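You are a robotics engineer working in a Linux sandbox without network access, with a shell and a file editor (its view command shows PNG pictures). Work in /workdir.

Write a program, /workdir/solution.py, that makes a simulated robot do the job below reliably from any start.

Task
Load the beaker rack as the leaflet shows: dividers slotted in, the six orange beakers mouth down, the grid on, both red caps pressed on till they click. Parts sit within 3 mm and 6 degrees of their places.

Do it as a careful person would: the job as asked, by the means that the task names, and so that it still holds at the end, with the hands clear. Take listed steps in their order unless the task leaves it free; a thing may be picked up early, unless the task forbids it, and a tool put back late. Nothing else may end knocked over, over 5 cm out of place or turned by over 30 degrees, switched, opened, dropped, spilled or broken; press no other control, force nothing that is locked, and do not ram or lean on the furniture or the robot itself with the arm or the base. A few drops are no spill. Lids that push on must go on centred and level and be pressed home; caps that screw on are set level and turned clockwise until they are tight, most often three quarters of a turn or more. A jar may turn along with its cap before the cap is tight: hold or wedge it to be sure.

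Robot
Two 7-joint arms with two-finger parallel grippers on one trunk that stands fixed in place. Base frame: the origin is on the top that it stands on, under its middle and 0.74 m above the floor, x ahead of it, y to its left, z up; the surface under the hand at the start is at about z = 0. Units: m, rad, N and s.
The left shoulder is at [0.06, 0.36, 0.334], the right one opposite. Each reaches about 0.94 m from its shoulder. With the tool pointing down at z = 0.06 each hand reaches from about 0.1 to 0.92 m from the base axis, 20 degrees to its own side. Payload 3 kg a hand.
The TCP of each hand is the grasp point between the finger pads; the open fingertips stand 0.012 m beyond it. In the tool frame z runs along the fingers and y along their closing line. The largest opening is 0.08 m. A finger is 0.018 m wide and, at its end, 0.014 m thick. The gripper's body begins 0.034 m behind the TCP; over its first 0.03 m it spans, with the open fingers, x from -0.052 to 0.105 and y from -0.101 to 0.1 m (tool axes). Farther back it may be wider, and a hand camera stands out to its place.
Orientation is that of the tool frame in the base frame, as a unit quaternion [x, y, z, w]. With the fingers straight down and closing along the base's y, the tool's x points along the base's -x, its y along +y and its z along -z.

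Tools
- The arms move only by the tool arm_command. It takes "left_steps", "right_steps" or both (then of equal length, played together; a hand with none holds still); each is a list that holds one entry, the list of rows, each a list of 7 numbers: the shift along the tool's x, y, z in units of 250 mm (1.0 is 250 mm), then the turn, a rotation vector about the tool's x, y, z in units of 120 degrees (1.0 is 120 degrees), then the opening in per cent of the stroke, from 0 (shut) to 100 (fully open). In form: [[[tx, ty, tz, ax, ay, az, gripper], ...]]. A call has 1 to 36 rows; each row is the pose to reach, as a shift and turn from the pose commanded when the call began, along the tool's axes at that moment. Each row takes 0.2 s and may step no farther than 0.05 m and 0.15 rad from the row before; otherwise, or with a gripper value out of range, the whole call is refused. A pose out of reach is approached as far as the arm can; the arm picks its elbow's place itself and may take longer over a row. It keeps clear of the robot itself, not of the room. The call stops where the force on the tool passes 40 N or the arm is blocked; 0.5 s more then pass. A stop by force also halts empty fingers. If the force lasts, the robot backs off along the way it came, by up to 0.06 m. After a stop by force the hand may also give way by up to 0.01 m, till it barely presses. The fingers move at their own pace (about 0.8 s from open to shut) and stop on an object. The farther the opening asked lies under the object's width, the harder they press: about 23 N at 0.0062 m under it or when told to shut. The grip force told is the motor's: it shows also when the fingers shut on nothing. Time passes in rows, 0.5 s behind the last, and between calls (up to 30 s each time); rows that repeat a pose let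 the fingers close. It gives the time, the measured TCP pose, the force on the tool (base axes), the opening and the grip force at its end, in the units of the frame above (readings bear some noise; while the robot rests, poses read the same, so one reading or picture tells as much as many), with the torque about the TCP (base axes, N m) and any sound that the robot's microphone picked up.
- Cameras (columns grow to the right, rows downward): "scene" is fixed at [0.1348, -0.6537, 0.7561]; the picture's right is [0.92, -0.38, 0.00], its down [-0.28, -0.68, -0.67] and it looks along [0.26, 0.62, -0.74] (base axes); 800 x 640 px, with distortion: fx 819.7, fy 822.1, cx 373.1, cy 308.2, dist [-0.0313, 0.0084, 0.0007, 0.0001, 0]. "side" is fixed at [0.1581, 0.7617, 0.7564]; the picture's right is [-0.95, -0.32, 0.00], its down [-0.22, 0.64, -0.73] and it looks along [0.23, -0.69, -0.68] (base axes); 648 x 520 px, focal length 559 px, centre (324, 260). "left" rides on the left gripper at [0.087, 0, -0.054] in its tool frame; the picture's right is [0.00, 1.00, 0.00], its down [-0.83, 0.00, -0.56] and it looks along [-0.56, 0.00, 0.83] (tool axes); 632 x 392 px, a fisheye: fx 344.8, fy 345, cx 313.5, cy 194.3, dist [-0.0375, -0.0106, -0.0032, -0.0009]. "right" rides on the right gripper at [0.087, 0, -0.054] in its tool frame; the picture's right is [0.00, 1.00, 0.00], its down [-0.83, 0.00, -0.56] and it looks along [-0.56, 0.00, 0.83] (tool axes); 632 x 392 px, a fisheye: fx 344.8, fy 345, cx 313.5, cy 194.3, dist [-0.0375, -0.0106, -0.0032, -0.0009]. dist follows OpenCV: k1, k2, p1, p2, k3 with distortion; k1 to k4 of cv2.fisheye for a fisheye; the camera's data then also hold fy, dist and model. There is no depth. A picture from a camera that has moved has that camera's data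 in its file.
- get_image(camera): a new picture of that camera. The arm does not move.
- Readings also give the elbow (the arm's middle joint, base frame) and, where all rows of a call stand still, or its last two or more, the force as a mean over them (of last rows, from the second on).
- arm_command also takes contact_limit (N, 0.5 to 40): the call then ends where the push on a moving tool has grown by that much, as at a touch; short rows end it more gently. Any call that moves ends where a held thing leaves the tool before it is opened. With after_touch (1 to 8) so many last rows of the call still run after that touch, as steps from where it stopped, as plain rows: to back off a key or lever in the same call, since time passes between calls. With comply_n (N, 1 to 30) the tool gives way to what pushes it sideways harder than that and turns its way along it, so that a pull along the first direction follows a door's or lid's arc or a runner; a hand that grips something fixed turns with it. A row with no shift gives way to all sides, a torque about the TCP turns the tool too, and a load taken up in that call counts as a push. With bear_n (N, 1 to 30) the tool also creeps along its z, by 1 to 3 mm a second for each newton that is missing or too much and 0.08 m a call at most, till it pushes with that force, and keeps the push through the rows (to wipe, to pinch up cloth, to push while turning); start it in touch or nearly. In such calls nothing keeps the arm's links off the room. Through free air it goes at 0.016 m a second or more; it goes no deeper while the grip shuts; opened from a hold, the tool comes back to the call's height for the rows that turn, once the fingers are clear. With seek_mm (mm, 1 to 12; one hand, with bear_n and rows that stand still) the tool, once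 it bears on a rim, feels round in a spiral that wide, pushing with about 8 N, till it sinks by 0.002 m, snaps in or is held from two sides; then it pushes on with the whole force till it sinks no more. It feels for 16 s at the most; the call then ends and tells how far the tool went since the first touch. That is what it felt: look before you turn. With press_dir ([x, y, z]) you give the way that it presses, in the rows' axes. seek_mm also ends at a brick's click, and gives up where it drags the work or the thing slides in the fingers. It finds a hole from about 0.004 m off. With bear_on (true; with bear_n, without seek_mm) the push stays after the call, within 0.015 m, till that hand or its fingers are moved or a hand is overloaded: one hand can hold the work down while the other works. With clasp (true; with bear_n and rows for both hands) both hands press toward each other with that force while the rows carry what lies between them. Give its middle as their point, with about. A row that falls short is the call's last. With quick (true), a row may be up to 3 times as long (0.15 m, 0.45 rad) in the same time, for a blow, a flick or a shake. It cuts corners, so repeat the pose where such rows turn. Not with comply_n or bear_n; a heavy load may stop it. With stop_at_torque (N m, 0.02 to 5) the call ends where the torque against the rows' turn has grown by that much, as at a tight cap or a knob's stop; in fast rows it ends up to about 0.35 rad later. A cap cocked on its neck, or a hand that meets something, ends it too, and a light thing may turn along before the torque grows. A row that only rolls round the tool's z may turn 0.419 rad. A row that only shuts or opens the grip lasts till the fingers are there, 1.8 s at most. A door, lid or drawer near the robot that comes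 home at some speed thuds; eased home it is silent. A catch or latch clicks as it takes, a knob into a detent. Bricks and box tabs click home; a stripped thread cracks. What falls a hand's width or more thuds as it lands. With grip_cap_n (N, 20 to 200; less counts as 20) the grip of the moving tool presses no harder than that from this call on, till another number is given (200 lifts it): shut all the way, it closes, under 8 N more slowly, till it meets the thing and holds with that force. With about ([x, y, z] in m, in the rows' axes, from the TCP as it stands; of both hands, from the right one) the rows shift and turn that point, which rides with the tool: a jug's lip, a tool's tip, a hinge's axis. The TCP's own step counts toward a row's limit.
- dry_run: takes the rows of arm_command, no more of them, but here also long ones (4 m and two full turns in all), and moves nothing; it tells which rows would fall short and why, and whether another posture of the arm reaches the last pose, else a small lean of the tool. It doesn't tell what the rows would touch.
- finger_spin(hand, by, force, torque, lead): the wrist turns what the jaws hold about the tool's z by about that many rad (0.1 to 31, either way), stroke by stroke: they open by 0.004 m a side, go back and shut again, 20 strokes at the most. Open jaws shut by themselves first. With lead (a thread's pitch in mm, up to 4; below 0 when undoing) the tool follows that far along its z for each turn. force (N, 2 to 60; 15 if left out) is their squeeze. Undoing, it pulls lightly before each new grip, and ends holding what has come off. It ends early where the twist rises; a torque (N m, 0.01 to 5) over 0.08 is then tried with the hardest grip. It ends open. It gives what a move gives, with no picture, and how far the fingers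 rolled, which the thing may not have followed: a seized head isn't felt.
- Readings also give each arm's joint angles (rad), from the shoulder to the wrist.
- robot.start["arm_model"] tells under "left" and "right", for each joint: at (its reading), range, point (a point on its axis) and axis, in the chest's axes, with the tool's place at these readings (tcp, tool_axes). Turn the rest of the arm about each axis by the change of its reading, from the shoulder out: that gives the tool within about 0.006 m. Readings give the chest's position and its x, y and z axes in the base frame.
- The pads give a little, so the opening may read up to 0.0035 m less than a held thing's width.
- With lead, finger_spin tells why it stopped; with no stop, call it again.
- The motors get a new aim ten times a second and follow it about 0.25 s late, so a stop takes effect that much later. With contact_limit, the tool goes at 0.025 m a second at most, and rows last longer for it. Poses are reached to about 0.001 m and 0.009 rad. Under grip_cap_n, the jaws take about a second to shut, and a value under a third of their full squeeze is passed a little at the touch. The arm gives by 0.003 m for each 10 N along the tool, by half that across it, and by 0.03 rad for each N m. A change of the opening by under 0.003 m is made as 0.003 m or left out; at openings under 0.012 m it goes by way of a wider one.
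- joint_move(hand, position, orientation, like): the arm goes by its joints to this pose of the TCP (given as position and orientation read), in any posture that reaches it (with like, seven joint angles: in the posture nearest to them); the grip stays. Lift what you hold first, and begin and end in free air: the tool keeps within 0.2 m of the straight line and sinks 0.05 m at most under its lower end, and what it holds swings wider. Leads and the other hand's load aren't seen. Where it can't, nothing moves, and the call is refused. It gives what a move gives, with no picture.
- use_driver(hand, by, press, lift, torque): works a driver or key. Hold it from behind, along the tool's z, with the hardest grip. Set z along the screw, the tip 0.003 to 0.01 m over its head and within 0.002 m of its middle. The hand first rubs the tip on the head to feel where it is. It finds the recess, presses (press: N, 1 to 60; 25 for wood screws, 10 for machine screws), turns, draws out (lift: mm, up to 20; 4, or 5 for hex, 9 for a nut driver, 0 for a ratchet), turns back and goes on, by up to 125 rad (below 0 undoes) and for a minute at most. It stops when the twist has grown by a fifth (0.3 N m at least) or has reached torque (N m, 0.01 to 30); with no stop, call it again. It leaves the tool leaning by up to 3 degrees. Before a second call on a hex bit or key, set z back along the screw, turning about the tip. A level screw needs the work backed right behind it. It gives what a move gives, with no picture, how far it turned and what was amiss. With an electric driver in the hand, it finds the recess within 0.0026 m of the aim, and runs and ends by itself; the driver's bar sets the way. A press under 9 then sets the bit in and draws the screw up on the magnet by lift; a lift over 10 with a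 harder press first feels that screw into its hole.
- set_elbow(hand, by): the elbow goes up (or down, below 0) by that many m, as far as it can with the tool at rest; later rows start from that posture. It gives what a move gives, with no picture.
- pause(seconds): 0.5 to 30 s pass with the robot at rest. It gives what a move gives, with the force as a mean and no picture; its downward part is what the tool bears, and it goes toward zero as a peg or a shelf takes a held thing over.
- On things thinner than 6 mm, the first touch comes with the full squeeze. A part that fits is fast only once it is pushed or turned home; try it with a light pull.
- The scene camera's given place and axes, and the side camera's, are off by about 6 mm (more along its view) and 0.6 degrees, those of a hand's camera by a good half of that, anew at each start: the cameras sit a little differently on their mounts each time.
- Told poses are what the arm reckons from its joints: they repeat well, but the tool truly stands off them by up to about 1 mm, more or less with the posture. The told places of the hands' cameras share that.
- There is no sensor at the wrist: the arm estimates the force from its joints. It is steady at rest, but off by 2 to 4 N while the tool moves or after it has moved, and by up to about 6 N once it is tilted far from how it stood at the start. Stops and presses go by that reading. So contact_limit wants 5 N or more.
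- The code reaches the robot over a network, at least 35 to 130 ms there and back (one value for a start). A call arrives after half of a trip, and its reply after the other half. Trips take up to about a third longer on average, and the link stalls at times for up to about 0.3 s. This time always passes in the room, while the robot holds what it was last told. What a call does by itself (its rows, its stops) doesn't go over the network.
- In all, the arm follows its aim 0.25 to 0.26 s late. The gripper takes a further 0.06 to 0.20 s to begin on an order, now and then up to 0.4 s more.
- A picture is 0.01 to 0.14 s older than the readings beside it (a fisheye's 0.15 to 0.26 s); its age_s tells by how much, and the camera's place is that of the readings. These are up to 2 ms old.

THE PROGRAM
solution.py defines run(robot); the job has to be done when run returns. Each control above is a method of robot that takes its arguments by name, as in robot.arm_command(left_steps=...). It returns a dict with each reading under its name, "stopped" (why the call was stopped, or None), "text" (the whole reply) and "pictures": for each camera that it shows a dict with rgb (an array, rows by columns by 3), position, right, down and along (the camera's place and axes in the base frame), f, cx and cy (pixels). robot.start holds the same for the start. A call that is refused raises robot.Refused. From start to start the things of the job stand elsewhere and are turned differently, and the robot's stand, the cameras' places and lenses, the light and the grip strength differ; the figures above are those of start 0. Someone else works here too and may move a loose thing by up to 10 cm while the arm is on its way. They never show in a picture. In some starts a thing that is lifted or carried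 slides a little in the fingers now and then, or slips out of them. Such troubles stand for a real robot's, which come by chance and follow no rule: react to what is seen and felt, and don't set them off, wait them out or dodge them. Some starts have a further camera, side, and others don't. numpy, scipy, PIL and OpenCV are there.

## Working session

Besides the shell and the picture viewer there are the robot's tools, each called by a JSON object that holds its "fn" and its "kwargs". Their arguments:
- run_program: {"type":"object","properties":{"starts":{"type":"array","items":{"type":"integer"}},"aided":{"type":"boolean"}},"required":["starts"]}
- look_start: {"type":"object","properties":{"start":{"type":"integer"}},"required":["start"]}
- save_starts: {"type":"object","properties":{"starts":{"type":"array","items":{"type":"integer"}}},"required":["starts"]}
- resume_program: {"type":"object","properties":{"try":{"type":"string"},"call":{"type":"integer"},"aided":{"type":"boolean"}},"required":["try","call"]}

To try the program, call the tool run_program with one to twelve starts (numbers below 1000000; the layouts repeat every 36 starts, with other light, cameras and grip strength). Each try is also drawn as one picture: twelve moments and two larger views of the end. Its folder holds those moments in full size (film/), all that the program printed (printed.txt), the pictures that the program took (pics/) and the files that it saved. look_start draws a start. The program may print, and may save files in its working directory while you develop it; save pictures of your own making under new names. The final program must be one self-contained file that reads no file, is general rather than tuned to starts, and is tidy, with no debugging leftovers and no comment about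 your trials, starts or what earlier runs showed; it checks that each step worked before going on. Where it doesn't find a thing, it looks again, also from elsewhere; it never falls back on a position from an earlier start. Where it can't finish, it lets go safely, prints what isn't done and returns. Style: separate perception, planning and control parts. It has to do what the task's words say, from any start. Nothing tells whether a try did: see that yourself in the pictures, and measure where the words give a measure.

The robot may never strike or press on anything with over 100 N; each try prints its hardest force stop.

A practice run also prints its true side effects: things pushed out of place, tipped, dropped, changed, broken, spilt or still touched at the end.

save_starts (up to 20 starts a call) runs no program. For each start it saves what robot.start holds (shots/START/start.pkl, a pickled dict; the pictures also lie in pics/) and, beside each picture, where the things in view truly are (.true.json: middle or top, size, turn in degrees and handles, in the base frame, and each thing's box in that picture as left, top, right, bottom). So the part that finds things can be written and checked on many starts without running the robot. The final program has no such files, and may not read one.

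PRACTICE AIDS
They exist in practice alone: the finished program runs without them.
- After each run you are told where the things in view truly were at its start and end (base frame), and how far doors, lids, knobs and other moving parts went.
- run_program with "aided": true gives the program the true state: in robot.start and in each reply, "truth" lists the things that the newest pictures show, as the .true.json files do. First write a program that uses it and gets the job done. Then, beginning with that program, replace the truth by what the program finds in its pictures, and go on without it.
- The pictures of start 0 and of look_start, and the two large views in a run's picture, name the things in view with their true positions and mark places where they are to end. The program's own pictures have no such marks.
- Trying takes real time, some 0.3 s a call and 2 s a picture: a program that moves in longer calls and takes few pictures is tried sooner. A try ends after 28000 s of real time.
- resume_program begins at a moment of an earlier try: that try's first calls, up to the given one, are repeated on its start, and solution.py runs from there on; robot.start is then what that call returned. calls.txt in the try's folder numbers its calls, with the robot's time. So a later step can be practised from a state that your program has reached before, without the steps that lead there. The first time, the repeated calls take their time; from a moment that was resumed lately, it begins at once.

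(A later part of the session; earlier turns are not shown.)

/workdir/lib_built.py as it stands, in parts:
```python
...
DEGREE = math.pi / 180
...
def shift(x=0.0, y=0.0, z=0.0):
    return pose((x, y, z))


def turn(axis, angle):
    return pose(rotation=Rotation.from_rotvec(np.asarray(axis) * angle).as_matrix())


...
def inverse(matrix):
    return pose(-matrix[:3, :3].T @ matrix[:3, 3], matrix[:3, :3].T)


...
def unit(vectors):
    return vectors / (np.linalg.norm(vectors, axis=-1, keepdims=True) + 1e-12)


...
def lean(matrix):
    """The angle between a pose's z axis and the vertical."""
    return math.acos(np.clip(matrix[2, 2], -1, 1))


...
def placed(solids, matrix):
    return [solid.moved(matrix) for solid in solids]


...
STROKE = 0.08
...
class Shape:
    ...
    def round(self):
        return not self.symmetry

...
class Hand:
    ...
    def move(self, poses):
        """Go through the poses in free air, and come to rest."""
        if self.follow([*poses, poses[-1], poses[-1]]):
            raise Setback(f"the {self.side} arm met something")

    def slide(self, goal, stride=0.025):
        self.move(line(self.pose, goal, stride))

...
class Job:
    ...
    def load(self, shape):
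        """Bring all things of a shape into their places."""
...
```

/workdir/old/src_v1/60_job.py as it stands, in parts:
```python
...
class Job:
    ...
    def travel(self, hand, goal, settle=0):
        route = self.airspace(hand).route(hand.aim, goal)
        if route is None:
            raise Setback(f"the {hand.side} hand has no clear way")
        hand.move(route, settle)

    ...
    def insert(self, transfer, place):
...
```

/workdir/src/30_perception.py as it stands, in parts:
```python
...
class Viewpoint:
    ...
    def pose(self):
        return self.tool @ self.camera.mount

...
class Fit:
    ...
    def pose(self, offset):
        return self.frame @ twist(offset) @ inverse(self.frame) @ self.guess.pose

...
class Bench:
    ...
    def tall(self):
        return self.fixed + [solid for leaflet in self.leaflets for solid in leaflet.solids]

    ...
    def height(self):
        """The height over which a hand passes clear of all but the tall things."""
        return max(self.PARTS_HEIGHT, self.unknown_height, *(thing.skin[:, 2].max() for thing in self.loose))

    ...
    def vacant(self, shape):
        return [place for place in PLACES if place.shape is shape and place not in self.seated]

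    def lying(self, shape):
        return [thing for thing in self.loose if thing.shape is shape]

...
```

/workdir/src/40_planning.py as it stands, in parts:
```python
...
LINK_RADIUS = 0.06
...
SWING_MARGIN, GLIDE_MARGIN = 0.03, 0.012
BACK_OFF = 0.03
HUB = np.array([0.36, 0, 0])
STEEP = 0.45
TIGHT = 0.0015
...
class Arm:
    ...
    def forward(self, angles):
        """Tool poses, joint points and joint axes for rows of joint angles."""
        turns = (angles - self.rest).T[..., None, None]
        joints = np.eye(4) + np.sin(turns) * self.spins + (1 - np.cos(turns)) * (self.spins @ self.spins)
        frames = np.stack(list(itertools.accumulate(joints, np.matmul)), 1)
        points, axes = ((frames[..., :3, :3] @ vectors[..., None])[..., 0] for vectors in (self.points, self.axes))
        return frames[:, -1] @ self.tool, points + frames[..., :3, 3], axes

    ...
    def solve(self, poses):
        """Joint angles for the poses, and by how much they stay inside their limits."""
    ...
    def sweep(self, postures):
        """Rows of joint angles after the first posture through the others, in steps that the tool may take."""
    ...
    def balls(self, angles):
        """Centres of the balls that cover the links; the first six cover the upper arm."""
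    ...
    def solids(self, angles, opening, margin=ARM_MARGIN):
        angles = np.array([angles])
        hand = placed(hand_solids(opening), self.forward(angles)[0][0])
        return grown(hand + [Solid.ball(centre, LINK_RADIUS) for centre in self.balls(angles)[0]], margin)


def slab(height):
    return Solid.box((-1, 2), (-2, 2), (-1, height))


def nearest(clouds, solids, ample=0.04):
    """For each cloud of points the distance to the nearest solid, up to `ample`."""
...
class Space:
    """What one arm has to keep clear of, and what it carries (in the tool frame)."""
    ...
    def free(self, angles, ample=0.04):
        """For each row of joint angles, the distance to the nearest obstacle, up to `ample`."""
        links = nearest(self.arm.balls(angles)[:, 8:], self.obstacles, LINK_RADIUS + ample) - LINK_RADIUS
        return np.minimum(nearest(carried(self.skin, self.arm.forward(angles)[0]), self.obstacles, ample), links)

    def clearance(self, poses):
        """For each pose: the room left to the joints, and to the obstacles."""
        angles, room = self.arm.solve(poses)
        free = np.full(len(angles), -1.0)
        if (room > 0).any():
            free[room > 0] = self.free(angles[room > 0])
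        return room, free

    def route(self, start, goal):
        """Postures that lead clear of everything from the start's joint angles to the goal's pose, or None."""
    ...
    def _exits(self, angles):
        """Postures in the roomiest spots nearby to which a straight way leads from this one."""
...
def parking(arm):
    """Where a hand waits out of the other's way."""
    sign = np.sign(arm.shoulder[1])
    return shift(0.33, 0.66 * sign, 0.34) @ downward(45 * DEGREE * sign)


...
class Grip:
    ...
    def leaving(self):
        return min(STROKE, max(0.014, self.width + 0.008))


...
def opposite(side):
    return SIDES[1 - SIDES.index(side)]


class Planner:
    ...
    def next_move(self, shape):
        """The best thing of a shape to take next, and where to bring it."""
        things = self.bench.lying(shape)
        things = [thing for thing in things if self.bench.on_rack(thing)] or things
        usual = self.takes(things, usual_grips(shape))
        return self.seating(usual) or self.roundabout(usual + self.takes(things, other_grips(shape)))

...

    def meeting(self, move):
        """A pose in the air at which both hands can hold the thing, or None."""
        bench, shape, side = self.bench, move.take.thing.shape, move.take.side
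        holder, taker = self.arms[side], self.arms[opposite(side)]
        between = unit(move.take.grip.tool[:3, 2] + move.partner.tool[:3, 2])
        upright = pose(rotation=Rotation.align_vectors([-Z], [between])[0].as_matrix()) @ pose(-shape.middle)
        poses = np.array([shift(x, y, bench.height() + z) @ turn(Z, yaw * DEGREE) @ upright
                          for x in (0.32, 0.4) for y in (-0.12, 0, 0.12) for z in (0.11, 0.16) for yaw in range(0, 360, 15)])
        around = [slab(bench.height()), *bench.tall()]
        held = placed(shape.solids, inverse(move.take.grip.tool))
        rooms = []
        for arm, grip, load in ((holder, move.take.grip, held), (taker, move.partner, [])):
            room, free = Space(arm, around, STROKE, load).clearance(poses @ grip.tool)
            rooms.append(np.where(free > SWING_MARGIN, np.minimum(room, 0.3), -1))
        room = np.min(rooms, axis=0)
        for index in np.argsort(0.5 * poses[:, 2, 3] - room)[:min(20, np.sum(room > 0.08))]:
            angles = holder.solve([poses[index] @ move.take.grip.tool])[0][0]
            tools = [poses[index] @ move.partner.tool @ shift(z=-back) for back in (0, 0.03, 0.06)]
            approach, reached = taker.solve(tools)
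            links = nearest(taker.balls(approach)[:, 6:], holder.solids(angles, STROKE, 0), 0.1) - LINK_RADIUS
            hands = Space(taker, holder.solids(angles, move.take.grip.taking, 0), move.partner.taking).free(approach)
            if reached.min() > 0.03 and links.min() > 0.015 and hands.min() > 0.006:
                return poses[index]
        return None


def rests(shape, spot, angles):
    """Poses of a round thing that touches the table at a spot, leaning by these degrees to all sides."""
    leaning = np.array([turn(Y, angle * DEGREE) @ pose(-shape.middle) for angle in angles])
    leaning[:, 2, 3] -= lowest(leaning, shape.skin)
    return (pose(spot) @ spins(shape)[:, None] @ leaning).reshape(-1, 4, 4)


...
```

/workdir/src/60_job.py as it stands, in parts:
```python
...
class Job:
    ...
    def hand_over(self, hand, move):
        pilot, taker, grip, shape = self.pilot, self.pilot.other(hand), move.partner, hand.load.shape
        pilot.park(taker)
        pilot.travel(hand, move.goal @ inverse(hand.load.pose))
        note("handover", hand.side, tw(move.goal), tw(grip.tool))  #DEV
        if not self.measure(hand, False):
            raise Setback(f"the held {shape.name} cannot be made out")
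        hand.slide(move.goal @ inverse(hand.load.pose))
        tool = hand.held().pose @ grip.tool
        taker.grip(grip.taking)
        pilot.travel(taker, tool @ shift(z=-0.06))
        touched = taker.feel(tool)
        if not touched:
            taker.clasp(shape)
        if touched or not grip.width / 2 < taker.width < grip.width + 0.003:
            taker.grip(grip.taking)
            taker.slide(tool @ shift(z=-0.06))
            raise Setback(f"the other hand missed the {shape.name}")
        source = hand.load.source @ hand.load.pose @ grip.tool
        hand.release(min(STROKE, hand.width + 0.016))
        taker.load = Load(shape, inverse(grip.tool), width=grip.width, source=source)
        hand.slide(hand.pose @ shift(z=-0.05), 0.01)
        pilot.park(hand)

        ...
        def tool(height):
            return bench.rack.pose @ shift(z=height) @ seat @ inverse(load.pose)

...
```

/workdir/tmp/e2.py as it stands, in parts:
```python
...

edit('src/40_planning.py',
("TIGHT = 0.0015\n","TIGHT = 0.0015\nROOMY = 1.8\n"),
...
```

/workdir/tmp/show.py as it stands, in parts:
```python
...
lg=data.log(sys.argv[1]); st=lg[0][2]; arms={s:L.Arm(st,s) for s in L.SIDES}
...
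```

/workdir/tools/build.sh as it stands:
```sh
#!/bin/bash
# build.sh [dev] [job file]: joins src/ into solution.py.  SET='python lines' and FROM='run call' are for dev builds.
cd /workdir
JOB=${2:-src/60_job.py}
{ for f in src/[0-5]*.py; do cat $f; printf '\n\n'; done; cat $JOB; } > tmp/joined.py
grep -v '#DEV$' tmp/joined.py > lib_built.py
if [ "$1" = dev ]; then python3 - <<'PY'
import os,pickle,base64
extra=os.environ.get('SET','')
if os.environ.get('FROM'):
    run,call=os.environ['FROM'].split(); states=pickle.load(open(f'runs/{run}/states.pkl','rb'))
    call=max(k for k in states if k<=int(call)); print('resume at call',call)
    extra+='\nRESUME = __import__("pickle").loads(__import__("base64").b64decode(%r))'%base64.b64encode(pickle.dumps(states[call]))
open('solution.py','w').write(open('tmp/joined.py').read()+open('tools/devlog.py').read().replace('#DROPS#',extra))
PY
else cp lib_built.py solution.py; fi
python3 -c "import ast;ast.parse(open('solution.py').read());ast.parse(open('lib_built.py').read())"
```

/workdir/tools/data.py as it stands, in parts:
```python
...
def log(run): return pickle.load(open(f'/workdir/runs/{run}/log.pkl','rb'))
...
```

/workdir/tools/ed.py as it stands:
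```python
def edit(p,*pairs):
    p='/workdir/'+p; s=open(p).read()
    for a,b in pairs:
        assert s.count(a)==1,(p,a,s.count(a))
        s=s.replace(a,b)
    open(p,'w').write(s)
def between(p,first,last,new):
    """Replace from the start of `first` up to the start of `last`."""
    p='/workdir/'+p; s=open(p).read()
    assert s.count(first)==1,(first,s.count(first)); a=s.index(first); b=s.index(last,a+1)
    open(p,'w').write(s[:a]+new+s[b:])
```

```bash
cd /workdir && cat tools/devlog.py; cat tools/case.py; cat tmp/t4.py; cat tmp/n.sh; cat tools/ed.py
```

```text
# ---- development wrapper: records the calls of a try -------------------------
_real_run = run
_NOTES = []
_T0 = __import__("time").time()
np.set_printoptions(precision=1, suppress=True, linewidth=200)


def tw(matrix):
    return "[" + " ".join("%.1f" % v for v in untwist(matrix) * np.repeat([1e3, 57.3], 3)) + "]"


def between(first, second, frame=None):
    frame = first if frame is None else frame
    return tw(inverse(frame) @ second @ inverse(first) @ frame)


def extra(reply):
    usual = ("left", "right", "chest", "time", "pictures", "truth", "text", "stops so far")
    return {k: str(v)[11:62] if k == "stopped" else v for k, v in reply.items() if not k.startswith(usual + ("stopped in",)) and v is not None}


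def note(*items):
    def show(t):
        if isinstance(t, Thing):
            return "%s(%.4f %.4f %.4f y%.1f l%.1f s%.2f)" % (t.shape.name, *t.pose[:3, 3], np.degrees(heading(t.pose)), np.degrees(lean(t.pose)), t.support)
        return "%.4g" % t if isinstance(t, float) else str(t)
    _NOTES.append("#%d " % (len(REC.log) - 1) + " ".join(map(show, items)))


class _Recorder:
    def __init__(self, robot):
        self._robot, self.start, self.Refused, self.log = robot, robot.start, robot.Refused, []
        self.log.append(("start", {}, self._slim(robot.start)))
        globals()["REC"] = self

    def _slim(self, reply):
        out = {k: v for k, v in reply.items() if k != "pictures"}
        out["pictures"] = {c: {k: v for k, v in p.items() if k != "rgb"} for c, p in reply.get("pictures", {}).items()}
        if "truth" in reply:
            self.truth = reply["truth"]
        return out

    def __getattr__(self, name):
        def call(**kw):
            try:
                reply = getattr(self._robot, name)(**kw)
            except self._robot.Refused as e:
                self.log.append((name, kw, {"refused": str(e)}))
                note("REFUSED", str(e)[:200])
                raise
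            self.log.append((name, kw, self._slim(reply)))
            if name != "get_image" and extra(reply):
                note("    >", extra(reply))
            return reply
        return call


STATES = {}
SHAPES = {s.name: s for s in (RACK, STAND, LEAFLET, *ORDER)}
RESUME = None
KINDS = None
DROPS = {}   # shape name -> chance per carry
#DROPS#


def snapshot(job):
    b, T = job.bench, lambda t: t and (t.shape.name, t.pose)
    loads = {s: dict(vars(h.load), shape=h.load.shape.name, taken=T(h.load.taken), first=None) for s, h in job.hands.items() if h.load}
    STATES[len(REC.log) - 1] = dict(
        table=b.table, bare=b.bare, leaflets=[T(t) for t in b.leaflets], rack=T(b.rack), stand=T(b.stand), loose=[T(t) for t in b.loose],
        seated={PLACES.index(p): v for p, v in b.seated.items()}, shunned=list(job.planner.shunned), loads=loads,
        lost={k.name: v for k, v in job.lost.items()}, start={k: v for k, v in REC.start.items() if k in ("arm_model", "chest position", "chest axes")},
        hands={s: (h.camera.mount, h.camera.gains, h.asked) for s, h in job.hands.items()})


def restore(job):
    s, b, T = RESUME, job.bench, lambda t: t and Thing(SHAPES[t[0]], t[1])
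    b.table, b.bare, b.leaflets, b.rack, b.stand = s["table"], s["bare"], [T(t) for t in s["leaflets"]], T(s["rack"]), T(s["stand"])
    b.loose, b.seated, b.unknown_height = [T(t) for t in s["loose"]], {PLACES[k]: v for k, v in s["seated"].items()}, 0
    job.planner.shunned, job.lost = s["shunned"], {SHAPES[k]: v for k, v in s["lost"].items()}
    for side, hand in job.hands.items():
        hand.camera.mount, hand.camera.gains, hand.asked = s["hands"][side]
        if side in s["loads"]:
            d = s["loads"][side]
            hand.load = Load(**dict(d, shape=SHAPES[d["shape"]], taken=T(d["taken"])))


_load = Job.load
Job.load = lambda self, shape: _load(self, shape) if KINDS is None or shape.name in KINDS else None


def run(robot):
    import pickle, traceback
    rec = _Recorder(robot)
    if RESUME:
        rec.start = dict(rec.start, **RESUME["start"], pictures={s: robot.get_image(camera=s)["pictures"][s] for s in SIDES})
        rec.log[0] = ("start", {}, rec._slim(rec.start))
        Job.survey = restore
    try:
        _real_run(rec)
    except Exception:
        note(traceback.format_exc())
        raise
    finally:
        import time
        note("wall %.0f cpu %.0f" % (time.time() - _T0, time.process_time()))
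        pickle.dump(rec.log, open("log.pkl", "wb"))
        pickle.dump(STATES, open("states.pkl", "wb"))
        open("notes.txt", "w").write("\n".join(_NOTES) + "\n")


# ---- forced drops, to practise the recoveries ----------------------------------
_follow = Hand.follow
_STATE = {"rng": None, "load": None, "rows": None, "count": {}}


def _dropping(self, poses, **options):
    poses = list(poses)
    if _STATE["rng"] is None:
        _STATE["rng"] = np.random.default_rng(int(1e4 * abs(sum(REC.start["left_position"]) + 7 * sum(REC.start["right_position"]))) + sum(int(p["rgb"].sum()) for p in REC.start["pictures"].values()))
    rng = _STATE["rng"]
    if self.load is not None and self.load is not _STATE["load"] and self.asked == 0:
        name = self.load.shape.name
        _STATE["load"] = self.load
        fresh = self.load.usual and _STATE["count"].get(name, 0) < DROPS.get("most", 1) and abs(self.pose[2, 3] - self.load.source[2, 3]) < 0.001 and not getattr(self.load, "nudged", False)
        _STATE["rows"] = int(rng.integers(4, 36)) if fresh and rng.random() < DROPS.get(name, 0) else None
    if self.load is None or options:
        _STATE["rows"] = None if "contact_limit" in options else _STATE["rows"]
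    if self.load is None or _STATE["rows"] is None or options or self.pose[2, 3] + 0.004 > poses[-1][2, 3] and len(poses) < 7:
        return _follow(self, poses, **options)
    k = _STATE["rows"]
    if k >= len(poses):
        _STATE["rows"] -= len(poses)
        return _follow(self, poses, **options)
    _STATE["rows"] = None
    load = self.load
    _STATE["count"][load.shape.name] = _STATE["count"].get(load.shape.name, 0) + 1
    local, part = inverse(self.pose), poses[:min(k + 3, 34)]
    rows = [[*untwist(local @ p)[:3] / ROW_SHIFT, *untwist(local @ p)[3:] / ROW_TURN, 0 if i < len(part) - 3 else min(100, 100 * (self.width + 0.01) / STROKE)] for i, p in enumerate(part)]
    self.link.call("arm_command", **{f"{self.side}_steps": [np.array(rows).tolist()]})
    note("FORCED DROP", load.shape.name, self.pose[:3, 3] * 1000)
    self.load = None
    raise Loss(Thing(load.shape, self.pose @ load.pose))


Hand.follow = _dropping
"""A job's state at a call of a recorded try, with the views taken in a range of calls."""
import sys,pickle,glob,cv2,numpy as np
sys.path.insert(0,'/workdir/tools'); sys.path.insert(0,'/workdir')
import lib_built as L, data, state
np.set_printoptions(precision=1,suppress=True,linewidth=200)
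def case(run,call,first,last):
    bench,arms,planner,d=state.load(run,call)
    lg=data.log(run); files=[f for f in sorted(glob.glob(f'/workdir/runs/{run}/pics/*.png'),key=lambda f:int(f.split('/')[-1].split('_')[0])) if '/000_' not in f]
    F=dict(zip([k for k,e in enumerate(lg) if e[0]=='get_image'],files[-sum(e[0]=='get_image' for e in lg):]))
    cams={}; views=[]; rd=lg[0][2]
    for k,(n,kw,r) in enumerate(lg[:last+1]):
        if n=='get_image' and k>=first:
            side=kw['camera']; p=dict(r['pictures'][side],rgb=cv2.imread(F[k])[...,::-1].copy())
            if side not in cams:
                cams[side]=L.Camera(p); cams[side].mount,cams[side].gains=d['hands'][side][:2]
            views.append(data.view(cams[side],side,p,rd)); views[-1].k=k
        elif 'left_position' in r: rd=r
    return bench,planner,views,d
import sys,time; sys.path.insert(0,'/workdir/tools')
from case import *
np.set_printoptions(precision=2)
for run,c,side in (('028_start3',134,'left'),('028_start3',134,'right'),('028_start6',138,'left'),('028_start6',138,'right'),('028_start11',249,'right')):
    bench,arms,P,d=state.load(run,c); lg=data.log(run); r=[e[2] for e in lg[:c+1] if 'left_position' in e[2]][-1]; q=np.array(r[side+'_joint angles']); o=L.opposite(side)
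    other=arms[o].solids(np.array(r[o+'_joint angles']),r[o+'_width'],0)
    cargo=[]
    for s,l in d['loads'].items():
        shape={x.name:x for x in L.ORDER}[l['shape']]
        if s==o: other+=L.placed(shape.solids,arms[o].forward(np.array([r[o+'_joint angles']]))[0][0]@l['pose'])
        else: cargo=L.placed(shape.solids,l['pose'])
    sp=L.Space(arms[side],[L.slab(bench.height()),*bench.tall(),*other],r[side+'_width'],cargo)
    t=time.time(); print(run,side,q,sp.free(q[None])*1e3,list(d['loads'])); rt=sp.route(q,L.parking(arms[side])); print(rt and len(rt),time.time()-t)
#!/bin/bash
# n.sh RUN [from] [lines]: the notes without routine lines and repeats
grep -v -E "^#[0-9]+ (cal|survey|  confirm|  rack|  elbow|  seat)" /workdir/runs/$1/notes.txt | awk -v f=${2:-0} '{k=substr($1,2)+0} k>=f' | uniq | sed -E "s/'stopped \(left hand\)'.*//; s/short divider/SD/g; s/long divider/LD/g" | cut -c1-${W:-150} | head -${3:-40}
def edit(p,*pairs):
    p='/workdir/'+p; s=open(p).read()
    for a,b in pairs:
        assert s.count(a)==1,(p,a,s.count(a))
        s=s.replace(a,b)
    open(p,'w').write(s)
def between(p,first,last,new):
    """Replace from the start of `first` up to the start of `last`."""
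    p='/workdir/'+p; s=open(p).read()
    assert s.count(first)==1,(first,s.count(first)); a=s.index(first); b=s.index(last,a+1)
    open(p,'w').write(s[:a]+new+s[b:])
```

```bash
cd /workdir && sed -n 300,403p src/30_perception.py; tmp/n.sh 028_start3 60 60; cat tmp/show.py; cat tmp/pics.py
```

```text
        scores = []
        for rest in rests:
            sums = np.zeros((4, *self.points.shape[:2]), np.float32)
            for z, (share, seen) in zip(levels, shares):
                distance = footprint(placed(shape.solids, rest), local, z)
                for k, part in enumerate((distance < 0.0005, (distance > 0.004) & (distance < 0.012))):
                    kernel = np.float32(part / max(part.sum(), 1) / len(levels))
                    sums[2 * k] += cv2.filter2D(share, -1, kernel, borderType=cv2.BORDER_CONSTANT)
                    sums[2 * k + 1] += cv2.filter2D(seen, -1, kernel, borderType=cv2.BORDER_CONSTANT)
            scores.append(sums[0] / np.maximum(sums[1], 0.6) - 0.6 * sums[2] / np.maximum(sums[3], 0.3))
        best, score = np.argmax(scores, axis=0), np.max(scores, axis=0) * self.within
        found = []
        while len(found) < most and score.max() > least:
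            index = np.unravel_index(score.argmax(), score.shape)
            thing = Thing(shape, pose(self.points[index]) @ rests[best[index]], score[index])
            found.append(thing)
            score[footprint(thing.solids, self.points, levels[0]) < 0.015] = 0
            score[np.linalg.norm(self.points - self.points[index], axis=2) < 0.8 * radius] = 0
        return found


def adjust_mount(camera, sightings):
    """Set the camera's place on its hand so that its (view, sighting) pairs of one thing agree."""
    before = camera.mount
    seen = [inverse(view.pose) @ sighting.pose for view, sighting in sightings]
    wander = np.diag(np.repeat([0.0002, 0.0004], 3) ** 2)
    weights = [np.linalg.cholesky(np.linalg.inv(np.linalg.inv(sighting.information) + wander)).T
               for _, sighting in sightings]

    def misfit(unknowns):
        mount, thing = before @ twist(unknowns[:6]), sightings[0][1].pose @ twist(unknowns[6:])
        errors = [weight @ untwist(inverse(view.tool @ mount @ relative) @ thing)
                  for (view, _), relative, weight in zip(sightings, seen, weights)]
        return np.concatenate(errors + [untwist(inverse(CAMERA_MOUNT) @ mount) / np.repeat([0.005, 0.015], 3)])

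    result = least_squares(misfit, np.zeros(12), loss="soft_l1", f_scale=2, x_scale=0.001)
    camera.mount = before @ twist(result.x[:6])
    return sightings[0][1].pose @ twist(result.x[6:])


FIXED = 1e-4
ROUGH = (0.01, 0.01, 0.002, 0.01, 0.01, 0.06)
NEAR = (0.004, 0.004, 0.001, 0.005, 0.005, 0.03)
SLID = (0.006, 0.006, 1e-5, 1e-5, 1e-5, 0.04)
TUMBLED = (0.005, 0.005, 0.005, 0.15, 0.1, 0.1)
CLINGING = (0.002, 0.006, 0.002, 0.03, 0.03, FIXED)
UPRIGHT = 6 * DEGREE
WIDE_WINDOWS = (6, 5, 4, 3, 2, 1.5, 1.5)


def locate(guess, views, spread, blockers=()):
    """Fit a thing that rests somewhere near its guess."""
    turning = not guess.shape.round or lean(guess.pose) > UPRIGHT
    spread = [*spread[:5], spread[5] if turning else FIXED]
    fit = Fit(guess, views, spread, blockers, pose(guess.pose[:3, 3]))
    return fit.search(*(0, 1, 5)[:2 + turning])


def plain(sighting, least=0.55):
    return sighting.count >= 20 and sighting.support >= least


def plainest(sightings):
    return max(sightings, key=lambda sighting: sighting.support * (sighting.count >= 20))


def calibrate(camera, views, rack):
    """Calibrate a camera on views of the rack; give the rack, or None if the views disagree."""
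    wide, narrow = (0.015, 0.015, 0.008, 0.03, 0.03, 0.08), (0.004, 0.004, 0.003, 0.03, 0.03, 0.02)
    rack = plainest(locate(rack, [view], wide) for view in views)
    before = camera.mount
    for spread in (wide, narrow, narrow):
        sightings = [locate(rack, [view], spread) for view in views]
        least = max(0.75, max(sighting.support for sighting in sightings) - 0.12)
        pairs = [pair for pair in zip(views, sightings) if plain(pair[1], least)]
        if len(pairs) < 3:
            break
        rack = Thing(RACK, adjust_mount(camera, pairs))
    else:
        if len(pairs) > 3 and max(gap(rack.pose, sighting.pose)[0] for _, sighting in pairs) < 0.0015:
            return rack
    camera.mount = before
    return None


def turns(shape, step=5 * DEGREE):
    return [turn(Z, angle) for angle in np.arange(0, shape.symmetry or step, step)]


class Traces:
    """Where the views show a colour that no known thing accounts for."""

    HEIGHT = 0.15

    def __init__(self, colour, views, outline, known, backdrop, table):
        self.views, self.low = views, np.r_[outline.min(0), 0]
        high = np.r_[outline.max(0), self.HEIGHT]
        self.cell = max(0.003, (np.prod(high - self.low) / 6e5) ** (1 / 3))
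        axes = [np.arange(low, top, self.cell) for low, top in zip(self.low, high)]
        self.points = np.stack(np.meshgrid(*axes, indexing="ij"), -1)
        solids = backdrop + [solid for thing in known for solid in thing.solids]
        alike = backdrop + grown([solid for thing in known if thing.shape.colour == colour for solid in thing.solids], 0.002)
        self.room = np.minimum(nearest(self.points.reshape(-1, 1, 3), solids).reshape(self.points.shape[:3]), axes[2])
        self.images = []
#64 pick right LD(0.2850 0.2285 0.0077 y-0.2 l0.1 s0.89) moved [-1.4 -0.0 -0.3 0.1 -0.1 -0.1] grip [0.0 0.0 49.0 -0.0 -172.0 -0.0]
#70 gripped 0.004 40.9
#72     > {'heard': 'thud'}
#72 FORCED DROP LD [256.5 185.  207.9]
#72 SETBACK the LD is lost [256.5 185.  207.9]
#87 suspect LD(0.2883 0.2139 0.0111 y179.5 l96.3 s0.84) 1076
#98   close LD(0.2884 0.2139 0.0110 y179.5 l96.4 s0.84) 1864
#98 suspect LD(0.2925 0.4990 0.1096 y-14.6 l96.3 s0.53) 428
#98 search [256.2 185.4  30. ] LD(0.2884 0.2139 0.0110 y179.5 l96.4 s0.84)
#98 move 5.37 partner
#108 pick left LD(0.2882 0.2136 0.0114 y175.2 l96.4 s0.84) moved [-0.2 0.4 0.3 -0.1 -0.0 0.5] grip [-91.3 -10.0 28.0 0.0 127.3 127.3]
#114 gripped 0.0548 40.8
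#117 handover left [312.5 -18.6 208.4 -45.7 5.5 -28.4] [0.0 0.0 49.0 -0.0 -172.0 -0.0]
#127 measured 3 593 0.8 [1.0 1.2 2.4 -1.0 -0.6 0.1]
#134 SETBACK the left hand has no clear way [325.3  13.7 242.8] [216.5   5.1 261.9]
#134 SETBACK the right hand has no clear way [325.3  13.7 242.8] [216.5   5.1 261.9]
#134 wall 359 cpu 58
import sys; sys.path.insert(0,'tools')
import data, numpy as np, lib_built as L
np.set_printoptions(precision=2,suppress=True,linewidth=200)
lg=data.log(sys.argv[1]); st=lg[0][2]; arms={s:L.Arm(st,s) for s in L.SIDES}
for k in range(int(sys.argv[2]),int(sys.argv[3])+1):
    n,kw,r=lg[k]
    if n=='get_image': continue
    side='left' if 'left_steps' in kw or kw.get('hand')=='left' else 'right'
    if side+'_position' not in r: print(k,r); continue
    P=L.pose(r[side+'_position'],L.Rotation.from_quat(r[side+'_orientation']).as_matrix())
    a,room=arms[side].solve([P])
    print(k,side,len(kw.get(side+'_steps',[[]])[0]),{a:b for a,b in kw.items() if 'steps' not in a},'t%.1f'%r['time'],np.array(r[side+'_position'])*1e3,'q',np.array(r[side+'_joint angles']),'mine',a[0],'F',r[side+'_ft_force'],(r['stopped'] or '')[:90])
    if len(sys.argv)>4: print('     ',r['text'][:int(sys.argv[4])].replace('\n',' | '))
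import sys; sys.path.insert(0,'tools')
import data, cv2, numpy as np, glob
from montage import montage
run=sys.argv[1]; lg=data.log(run); files=[f for f in sorted(glob.glob(f'/workdir/runs/{run}/pics/*.png'),key=lambda f:int(f.split('/')[-1].split('_')[0])) if '/000_' not in f]
idx=[k for k,(n,kw,r) in enumerate(lg) if n=='get_image']; F=dict(zip(idx,files))
sel=[k for k in idx if any(int(a.split('-')[0])<=k<=int(a.split('-')[-1]) for a in sys.argv[3:])]
ims=[cv2.imread(F[k]) for k in sel]
ims=[(255*(i/255.)**0.7).astype(np.uint8) for i in ims]
cols=int(sys.argv[2])
montage(ims,'tmp/a.png',cols,min(632,1500//cols),sel); print(sel)
```

```bash
cd /workdir && export PYTHONPATH=$PYTHONPATH:/workdir OMP_NUM_THREADS=1 OPENBLAS_NUM_THREADS=1; cat > tmp/t5.py <<'E'
import sys,time; sys.path.insert(0,'/workdir/tools')
from case import *
np.set_printoptions(precision=2)
run,c,side='028_start3',134,'left'
bench,arms,P,d=state.load(run,c); lg=data.log(run); r=[e[2] for e in lg[:c+1] if 'left_position' in e[2]][-1]; q=np.array(r[side+'_joint angles']); o=L.opposite(side)
qo=np.array(r[o+'_joint angles'])
other=arms[o].solids(qo,r[o+'_width'],0)
print(q,qo, arms[side].forward(q[None])[0][0], arms[o].forward(qo[None])[0][0], sep='\n')
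for s,l in d['loads'].items():
    shape={x.name:x for x in L.ORDER}[l['shape']]
    other+=L.placed(shape.solids,arms[o].forward(qo[None])[0][0]@l['pose'])
sp=L.Space(arms[side],[L.slab(bench.height()),*bench.tall(),*other],r[side+'_width'],[])
(end,),room=sp.arm.solve([L.parking(sp.arm)]); print(end,room,sp.free(end[None]))
ex=sp._exits(q); print('exits',len(ex),[ (e, sp.free(e[None],0.15)) for e in ex])
print(sp.free(sp.arm.sweep([q,end]))*1e3)
for e in ex: print(sp.free(sp.arm.sweep([e,end]))*1e3)
print(arms[side].balls(q[None])[0])
E
python3 tmp/t5.py; python3 tmp/show.py 028_start3 114 134 | cut -c1-260
```

```text
[ 1.29 -0.05  0.1   2.33 -0.48  1.48  1.16]
[ 0.99  0.34 -0.03  1.85 -0.02  1.75  1.55]
[[-0.89  0.27  0.37  0.22]
 [ 0.45  0.68  0.58  0.01]
 [-0.09  0.69 -0.72  0.26]
 [ 0.    0.    0.    1.  ]]
[[-0.84  0.39 -0.39  0.33]
 [ 0.55  0.59 -0.6   0.01]
 [-0.01 -0.71 -0.7   0.24]
 [ 0.    0.    0.    1.  ]]
[-0.84 -0.45  0.    2.51  0.    1.08 -0.05] [0.5] [0.04]
exits 3 [(array([ 1.4 , -0.05,  0.  ,  2.33, -0.49,  1.48,  1.17]), array([0.03])), (array([ 1.4 , -0.05,  0.  ,  2.33, -0.49,  1.48,  1.17]), array([0.03])), (array([ 1.35, -0.34,  0.  ,  2.65, -0.52,  1.45,  1.14]), array([0.02]))]
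[ 24.74   0.09 -33.83 -68.19 -87.37 -71.38 -82.03 -68.66 -92.   -70.97 -33.92 -15.17   5.17  31.51  40.    40.    40.    40.    40.    40.    40.    40.    40.    40.  ]
[ 24.68   0.07 -34.84 -69.27 -87.34 -73.1  -82.34 -69.84 -92.04 -69.67 -32.4  -13.31   7.44  33.89  40.    40.    40.    40.    40.    40.    40.    40.    40.    40.  ]
[ 24.68   0.07 -34.84 -69.27 -87.34 -73.1  -82.34 -69.84 -92.04 -69.67 -32.4  -13.31   7.44  33.89  40.    40.    40.    40.    40.    40.    40.    40.    40.    40.  ]
[  8.2  -24.82 -50.73 -62.4  -81.48 -87.96 -84.54 -60.56 -31.16 -13.21  24.39  40.    40.    40.    40.    40.    40.    40.    40.    40.    40.  ]
[[ 0.06  0.36  0.33]
 [ 0.13  0.38  0.33]
 [-0.01  0.34  0.33]
 [ 0.06  0.36  0.44]
 [ 0.06  0.37  0.53]
 [ 0.06  0.37  0.62]
 [ 0.12  0.3   0.65]
 [ 0.02  0.28  0.65]
 [ 0.09  0.19  0.67]
 [ 0.1   0.14  0.63]
 [ 0.11  0.09  0.58]
 [ 0.06  0.04  0.51]
 [ 0.06 -0.03  0.44]
 [ 0.13 -0.05  0.46]
 [ 0.16 -0.08  0.37]
 [ 0.13 -0.13  0.43]]
114 left 3 {'grip_cap_n': 200} t228.8 [380.  184.1  18. ] q [ 0.59  0.33 -0.13  2.73 -0.47  0.14 -2.21] mine [ 0.41  0.33  0.    2.71 -0.68  0.17 -2.06] F [0.9, 1.7, -1.0] 
115 left 15 {} t232.4 [379.6 180.6 168. ] q [ 0.52 -0.21  0.02  2.79 -0.17  0.61 -2.47] mine [ 0.53 -0.21  0.    2.79 -0.18  0.62 -2.46] F [-0.7, -0.1, -3.4] 
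116 left 29 {} t239.4 [234.6  37.4 225.7] q [ 0.26 -0.12  1.08  2.46 -0.47  1.33  1.11] mine [ 1.34 -0.05  0.    2.45 -0.55  1.38  1.19] F [-0.1, 1.2, -4.5] 
117 left 0 {'hand': 'left', 'position': [0.23459999975952256, 0.03740000827384177, 0.22569999807464441], 'orientation': [0.20490453999247696, 0.9005804304878885, 0.358832810265653, 0.13493714088261527], 'like': [1.3434452027483732, -0.052524238362131666, 0.0, 
118 right 3 {} t243.1 [ 330.5 -660.2  340.2] q [-0.85 -0.45  0.01  2.5   0.01  1.09 -0.06] mine [-0.84 -0.44  0.    2.5   0.    1.09 -0.05] F [1.2, -0.1, 2.0] 
119 right 0 {'hand': 'right', 'position': [0.40652807316524364, -0.09788997032591146, 0.2837698644137697], 'orientation': [-0.6064449119214738, 0.7903343857426348, 0.05305706812635937, 0.06914531827392885], 'like': [0.619139192923014, -0.3407962735625201, 0.0,
120 right 3 {} t248.5 [406.1 -98.4 283.8] q [ 0.61 -0.34  0.01  2.61  0.17  0.75 -0.8 ] mine [ 0.62 -0.34  0.    2.61  0.16  0.75 -0.8 ] F [1.4, -1.8, 1.1] 
122 right 0 {'hand': 'right', 'position': [0.3549129492577032, -0.15464903150440398, 0.3361174477137384], 'orientation': [-0.25783416094967687, 0.962250186283666, 0.022557569014277305, 0.08418598769743274], 'like': [0.6145283132588025, -0.705012252410842, 0.0,
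123 right 3 {} t251.9 [ 354.8 -154.6  336.1] q [ 0.6  -0.7   0.01  2.75 -0.01  0.92  0.09] mine [ 0.62 -0.7   0.    2.75 -0.02  0.92  0.1 ] F [-0.9, 0.8, 0.1] 
125 right 0 {'hand': 'right', 'position': [0.39047667570695, 0.11764809015439837, 0.31326981236342333], 'orientation': [0.12546990324096688, 0.9530380311076271, 0.03597833920025998, -0.27327893031038997], 'like': [0.8103646755205314, 0.2685285849178394, 0.0, 1
126 right 3 {} t255.6 [391.  117.6 313.2] q [ 0.81  0.27 -0.    1.77  0.49  1.42  0.91] mine [0.81 0.27 0.   1.77 0.49 1.41 0.91] F [-1.5, -1.6, 1.8] 
128 left 4 {} t257.9 [234.9  34.6 226. ] q [ 1.27 -0.05  0.07  2.45 -0.53  1.36  1.18] mine [ 1.33 -0.05  0.    2.45 -0.53  1.37  1.18] F [0.3, 1.9, -3.4] 
129 right 3 {} t259.7 [390.9 117.6 313.2] q [ 0.81  0.27 -0.    1.77  0.49  1.42  0.91] mine [0.81 0.27 0.   1.77 0.49 1.41 0.91] F [-1.5, -1.7, 1.8] 
130 right 0 {'hand': 'right', 'position': [0.34889811257119974, 0.04973545248843919, 0.28465547282161], 'orientation': [0.2643648827585889, 0.8844758344482012, -0.3685568287630919, -0.10945122664131586], 'like': [0.9655728988433346, 0.4240265102795154, 0.0, 1.
131 right 10 {'contact_limit': 8} t265.0 [325.3  13.8 242.9] q [ 0.99  0.34 -0.03  1.85 -0.02  1.75  1.55] mine [ 0.96  0.34  0.    1.85 -0.02  1.75  1.55] F [-0.4, 0.0, -0.2] 
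132 right 3 {'grip_cap_n': 200} t266.4 [325.3  13.7 242.9] q [ 0.99  0.34 -0.03  1.85 -0.02  1.75  1.54] mine [ 0.96  0.34  0.    1.85 -0.02  1.75  1.55] F [-0.6, -0.5, -0.1] 
133 left 3 {} t267.8 [234.8  34.6 225.9] q [ 1.27 -0.05  0.07  2.45 -0.53  1.36  1.18] mine [ 1.33 -0.05  0.    2.45 -0.53  1.37  1.18] F [0.0, 1.8, -3.5] 
134 left 9 {} t270.2 [216.5   5.1 261.9] q [ 1.29 -0.05  0.1   2.33 -0.48  1.48  1.16] mine [ 1.4  -0.05  0.    2.33 -0.49  1.48  1.17] F [-0.5, 0.8, -4.9] 
```

```bash
cd /workdir && export PYTHONPATH=$PYTHONPATH:/workdir OMP_NUM_THREADS=1 OPENBLAS_NUM_THREADS=1; cat > tmp/e.py <<'E'
import sys; sys.path.insert(0,'tools')
from ed import *
between('src/40_planning.py','    def meeting(self, move):','def rests(shape, spot, angles):','''    def meeting(self, move):
        """A pose in the air at which both hands can hold the thing without crossing the arms, or None."""
        bench, shape, side = self.bench, move.take.thing.shape, move.take.side
        holder, taker = self.arms[side], self.arms[opposite(side)]
        first, second = move.take.grip.tool[:3, 2], move.partner.tool[:3, 2]
        upright = pose(rotation=Rotation.align_vectors([-Z], [first + second])[0].as_matrix()) @ pose(-shape.middle)
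        poses = np.array([shift(x, y, bench.height() + z) @ turn(Z, yaw * DEGREE) @ upright
                          for x in (0.32, 0.4) for y in (-0.12, 0, 0.12) for z in (0.11, 0.16) for yaw in range(0, 360, 15)])
        poses = poses[poses[:, :3, :3] @ unit(second - first) @ unit(holder.shoulder - taker.shoulder) > 0.2]
        around = [slab(bench.height()), *bench.tall()]
        held = placed(shape.solids, inverse(move.take.grip.tool))
        rooms = []
        for arm, grip, load in ((holder, move.take.grip, held), (taker, move.partner, [])):
            room, free = Space(arm, around, STROKE, load).clearance(poses @ grip.tool)
            rooms.append(np.where(free > SWING_MARGIN, np.minimum(room, 0.3), -1))
        room = np.min(rooms, axis=0)
        for index in np.argsort(0.5 * poses[:, 2, 3] - room)[:min(20, np.sum(room > 0.08))]:
            thing = placed(shape.solids, poses[index])
            ways = [arm.solve([poses[index] @ grip.tool @ shift(z=-back) for back in (0, 0.5 * PARTING, PARTING)])
                    for arm, grip in ((holder, move.take.grip), (taker, move.partner))]
            (leaving, left), (coming, reached) = ways
            links = nearest(taker.balls(coming)[:, 6:], holder.solids(leaving[0], STROKE, 0), 0.1) - LINK_RADIUS
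            giving, taking = holder.solids(leaving[0], move.take.grip.taking, 0), taker.solids(coming[0], move.partner.width, 0)
            hands = Space(taker, giving, move.partner.taking).free(coming)
            if (min(left.min(), reached.min()) > 0.03 and links.min() > 0.015 and hands.min() > 0.006
                    and Space(holder, around + taking + thing).route(leaving[-1], parking(holder))
                    and Space(taker, around + giving + thing, move.partner.taking).route(coming[-1], parking(taker))):
                return poses[index]
        return None


''')
edit('src/40_planning.py',("BACK_OFF = 0.03\n","BACK_OFF = 0.03\nPARTING = 0.06\n"))
edit('src/60_job.py',("pilot.travel(taker, tool @ shift(z=-0.06))","pilot.travel(taker, tool @ shift(z=-PARTING))"),
("taker.slide(tool @ shift(z=-0.06))","taker.slide(tool @ shift(z=-PARTING))"),
("hand.slide(hand.pose @ shift(z=-0.05), 0.01)","hand.slide(hand.pose @ shift(z=-PARTING), 0.01)"))
E
python3 tmp/e.py; tools/build.sh; cat tools/state.py; cat > tmp/t6.py <<'E'
import sys,time; sys.path.insert(0,'/workdir/tools')
from case import *
import glob
for run in sorted(glob.glob('runs/028_*')):
    run=run[5:]
    S=pickle.load(open(f'runs/{run}/states.pkl','rb'))
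    for c,d in S.items():
        bench,arms,P,d=state.load(run,c)
        for shape in L.DIVIDERS:
            if any(L.lean(t.pose)>0.3 for t in bench.lying(shape)) and not d['loads'] and (shape is L.LONG_DIVIDER or not bench.vacant(L.LONG_DIVIDER)):
                bench.loose=[t for t in bench.loose if t.shape is not shape or L.lean(t.pose)>0.3]
                t=time.time(); m=P.next_move(shape)
                print(run,c,shape.name,m and (m.take.side,round(m.mark,2),'place' if m.place else 'partner'),round(time.time()-t,1),flush=True)
E
python3 tmp/t6.py
```

```text
import pickle, lib_built as L
def load(name, call=None):
    if call is None: s=pickle.load(open(f'/workdir/tmp/state_{name}.pkl','rb'))
    else:
        S=pickle.load(open(f'/workdir/runs/{name}/states.pkl','rb')); s=S[max(k for k in S if k<=call)]
    S={x.name:x for x in (L.RACK,L.STAND,L.LEAFLET,*L.ORDER)}
    T=lambda t:L.Thing(S[t[0]],t[1])
    arms={side:L.Arm(s['start'],side) for side in L.SIDES}
    b=L.Bench(L.fixed_solids([a.shoulder for a in arms.values()]))
    b.table,b.bare,b.leaflets,b.rack,b.stand,b.loose=s['table'],s['bare'],[T(t) for t in s['leaflets']],T(s['rack']),T(s['stand']),[T(t) for t in s['loose']]
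    b.seated={L.PLACES[k]:v for k,v in s['seated'].items()}; b.unknown_height=0
    P=L.Planner(arms,b); P.shunned=s['shunned']
    return b,arms,P,s
028_start0 135 short divider None 1.2
028_start0 177 short divider None 1.0
028_start11 181 short divider ('left', np.float64(4.65), 'partner') 3.0
028_start11 223 short divider ('left', np.float64(4.56), 'partner') 2.3
028_start12 101 long divider ('right', np.float64(4.56), 'partner') 2.3
028_start12 261 short divider ('left', np.float64(5.27), 'place') 2.8
028_start12 302 short divider ('left', np.float64(6.46), 'partner') 3.0
028_start12 317 short divider ('left', np.float64(6.46), 'partner') 3.1
028_start12 379 short divider ('left', np.float64(6.47), 'partner') 3.2
028_start3 98 long divider ('left', np.float64(5.37), 'partner') 1.9
028_start6 98 long divider ('left', np.float64(3.96), 'partner') 2.2
```

```bash
cd /workdir && export PYTHONPATH=$PYTHONPATH:/workdir OMP_NUM_THREADS=1 OPENBLAS_NUM_THREADS=1; SET='DROPS={"grid":1,"cap":1,"most":1}; KINDS=["grid","cap"]; SETBACKS_PER_KIND=5; TOUR=TOUR[:0]' tools/build.sh dev; ls runs | sed 's/_.*//' | uniq -c | tr '\n' ' '; for r in runs/0[12]*; do grep -H -B0 "is lost" $r/notes.txt | head -4 | while read l; do k=$(echo "$l" | sed -E 's/.*#([0-9]+) .*/\1/'); if ! grep -q "^#$k FORCED" $r/notes.txt; then echo "$l" | sed 's/runs.//; s/.notes.txt//; s/SETBACK the//'; fi; done; done | cut -c1-100 | head -70
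```

```text
      1 001       1 004       1 005       1 006      12 007       1 008       1 009       4 010       8 011       1 012       1 013       1 014       1 015      12 016      12 017      12 018       3 019       1 020       1 021       1 022       1 023      12 024       1 025      12 026       1 027       8 028 024_start0:#387  grid is lost [478.6  78.5 110.7]
024_start1:#239  beaker is lost [ 299.  -419.6  120.1]
--
024_start1:#332  beaker is lost [ 303.8 -540.   233.7]
--
024_start16:#284  beaker is lost [ 474.6 -416.6  110.4]
024_start3:#287  beaker is lost [ 298.6 -172.5  111. ]
024_start35:#228  beaker is lost [217.4  76.6 182. ]
024_start7:#280  beaker is lost [ 458.  -224.2  114.3]
--
024_start7:#306  beaker is lost [ 457.3 -221.7  103.9]
024_start9:#138  short divider is lost [362.6 230.2  87.9]
026_start1:#136  short divider is lost [380.2 -59.  207.8]
--
026_start1:#158  short divider is lost [271.2 876.6 202.2]
--
026_start13:#306  beaker is lost [173.5 -67.1 181.2]
026_start22:#69  long divider is lost [334.  228.5 194.4]
026_start27:#340  beaker is lost [169.  -51.4 182.9]
--
026_start27:#436  beaker is lost [164.  -43.3 183.1]
--
026_start30:#394  grid is lost [486.1 -42.7  51.5]
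026_start4:#282  beaker is lost [ 192.3 -405.5  116.8]
--
026_start4:#512  beaker is lost [ 413.6 -315.3  110.4]
--
--
--
--
--grep: runs/013_start4/notes.txt: No such file or directory
grep: runs/025_start35/notes.txt: No such file or directory
grep: runs/027_start35/notes.txt: No such file or directory
```

{"fn": "run_program", "kwargs": {"starts": [2,5,8,10,14,15,17,19], "aided": true}}

```text
start 2: the program ran to its end; ended at 414 s after 192 calls; force stops 0; side effects: none; picture: runs/029_start2/film.png
truly, at the start (base frame, m): 
truly, at the end (base frame, m): 
Stopped: no hand can take the grid where it lies.
Not done: 1 x long divider not in place; 2 x short divider not in place; 6 x beaker not in place; 1 x grid not in place; 2 x cap not in place

start 5: the program ran to its end; ended at 652 s after 318 calls; force stops 0; side effects: none; picture: runs/029_start5/film.png
truly, at the start (base frame, m): 
truly, at the end (base frame, m): 
Not done: 1 x long divider not in place; 2 x short divider not in place; 6 x beaker not in place

start 8: the program ran to its end; ended at 512 s after 237 calls; force stops 0; side effects: none; picture: runs/029_start8/film.png
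truly, at the start (base frame, m): small blue beaker rack middle [0.204, -0.011, 0.057], turned 162.0 degrees; long divider middle [0.335, 0.178, 0.036], turned 0.0 degrees; short divider middle [0.335, 0.23, 0.036], turned 0.0 degrees; short divider middle [0.335, 0.282, 0.036], turned 0.0 degrees; orange beaker middle [0.142, -0.18, 0.04], turned -29.0 degrees; orange beaker middle [0.195, -0.284, 0.04], turned -14.0 degrees; orange beaker middle [0.342, -0.223, 0.04], turned -8.0 degrees; orange beaker middle [0.347, -0.319, 0.04], turned -26.0 degrees; orange beaker middle [0.471, -0.203, 0.04], turned -18.0 degrees; orange beaker middle [0.439, -0.357, 0.04], turned 34.0 degrees; hold-down grid middle [0.478, -0.005, 0.014], turned -93.0 degrees; red locking cap middle [0.276, 0.134, 0.01], turned -97.0 degrees; red locking cap middle [0.199, 0.212, 0.01], turned -42.0 degrees; beaker rack leaflet middle [0.662, 0.025, 0.133], turned -90.0 degrees
truly, at the end (base frame, m): small blue beaker rack middle [0.204, -0.011, 0.057], turned 162.0 degrees; long divider middle [0.335, 0.178, 0.036], turned 0.0 degrees; short divider middle [0.335, 0.23, 0.036], turned 0.0 degrees; short divider middle [0.335, 0.282, 0.036], turned 0.0 degrees; orange beaker middle [0.142, -0.18, 0.04], turned -29.0 degrees; orange beaker middle [0.195, -0.284, 0.04], turned -14.0 degrees; orange beaker middle [0.342, -0.223, 0.04], turned -8.0 degrees; orange beaker middle [0.347, -0.319, 0.04], turned -26.0 degrees; orange beaker middle [0.471, -0.203, 0.04], turned -18.0 degrees; orange beaker middle [0.439, -0.357, 0.04], turned 34.0 degrees; hold-down grid middle [0.203, -0.012, 0.105], turned -18.0 degrees; red locking cap middle [0.276, 0.134, 0.01], turned -97.0 degrees; red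 locking cap middle [0.201, 0.213, 0.01], turned -41.0 degrees
Stopped: the left hand has no clear way.
Not done: 1 x long divider not in place; 2 x short divider not in place; 6 x beaker not in place; 2 x cap not in place

start 10: the program ran to its end; ended at 377 s after 193 calls; force stops 0; side effects: none; picture: runs/029_start10/film.png
truly, at the start (base frame, m): 
truly, at the end (base frame, m): 
Stopped: a cap is nowhere to be seen.
Not done: 1 x long divider not in place; 2 x short divider not in place; 6 x beaker not in place; 2 x cap not in place

start 14: the program ran to its end; ended at 687 s after 347 calls; force stops 0; side effects: none; picture: runs/029_start14/film.png
truly, at the start (base frame, m): 
truly, at the end (base frame, m): 
Not done: 1 x long divider not in place; 2 x short divider not in place; 6 x beaker not in place

start 15: the program ran to its end; ended at 485 s after 239 calls; force stops 0; side effects: none; picture: runs/029_start15/film.png
truly, at the start (base frame, m): small blue beaker rack middle [0.272, 0.008, 0.057], turned 124.0 degrees; long divider middle [0.335, 0.228, 0.036], turned 0.0 degrees; short divider middle [0.335, 0.28, 0.036], turned 0.0 degrees; short divider middle [0.335, 0.332, 0.036], turned 0.0 degrees; orange beaker middle [0.209, -0.186, 0.04], turned -14.0 degrees; orange beaker middle [0.2, -0.293, 0.04], turned -29.0 degrees; orange beaker middle [0.32, -0.181, 0.04], turned -7.0 degrees; orange beaker middle [0.314, -0.312, 0.04], turned -12.0 degrees; orange beaker middle [0.416, -0.181, 0.04], turned 10.0 degrees; orange beaker middle [0.402, -0.268, 0.04], turned 32.0 degrees; hold-down grid middle [0.474, 0.053, 0.014], turned -91.0 degrees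; red locking cap middle [0.608, 0.294, 0.01], turned 132.0 degrees; red locking cap middle [0.49, 0.25, 0.01], turned -56.0 degrees; beaker rack leaflet middle [0.636, -0.014, 0.133], turned -89.0 degrees; knurled brass nozzle middle [0.479, 0.595, 0.02], turned 0.0 degrees
truly, at the end (base frame, m): small blue beaker rack middle [0.272, 0.008, 0.057], turned 124.0 degrees; long divider middle [0.335, 0.228, 0.036], turned -1.0 degrees; short divider middle [0.335, 0.28, 0.036], turned 0.0 degrees; short divider middle [0.335, 0.332, 0.036], turned 0.0 degrees; orange beaker middle [0.209, -0.186, 0.04], turned -14.0 degrees; orange beaker middle [0.2, -0.293, 0.04], turned -29.0 degrees; orange beaker middle [0.32, -0.181, 0.04], turned -7.0 degrees; orange beaker middle [0.314, -0.312, 0.04], turned -12.0 degrees; orange beaker middle [0.416, -0.181, 0.04], turned 10.0 degrees; orange beaker middle [0.402, -0.268, 0.04], turned 32.0 degrees; hold-down grid middle [0.272, 0.008, 0.105], turned 124.0 degrees; red locking cap middle [0.336, -0.085, 0.107], turned -144.0 degrees; red locking cap middle [0.218, 0.235, 0.01], turned 148.0 degrees; spacer sleeve middle [0.315, 0.595, 0.015], turned 0.0 degrees; black thumb nut middle [0.373, 0.595, 0.009], turned 0.0 degrees; knurled brass nozzle middle [0.431, 0.595, 0.02], turned 0.0 degrees
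Stopped: no hand can take the cap where it lies.
Not done: 1 x long divider not in place; 2 x short divider not in place; 6 x beaker not in place; 1 x cap not in place

start 17: the program ran to its end; ended at 405 s after 213 calls; force stops 0; side effects: none; picture: runs/029_start17/film.png
truly, at the start (base frame, m): 
truly, at the end (base frame, m): 
Stopped: a cap is nowhere to be seen.
Not done: 1 x long divider not in place; 2 x short divider not in place; 6 x beaker not in place; 2 x cap not in place

start 19: the program ran to its end; ended at 667 s after 324 calls; force stops 0; side effects: none; picture: runs/029_start19/film.png
truly, at the start (base frame, m): 
truly, at the end (base frame, m): 
Stopped: no hand can take the cap where it lies.
Not done: 1 x long divider not in place; 2 x short divider not in place; 6 x beaker not in place; 1 x cap not in place
```

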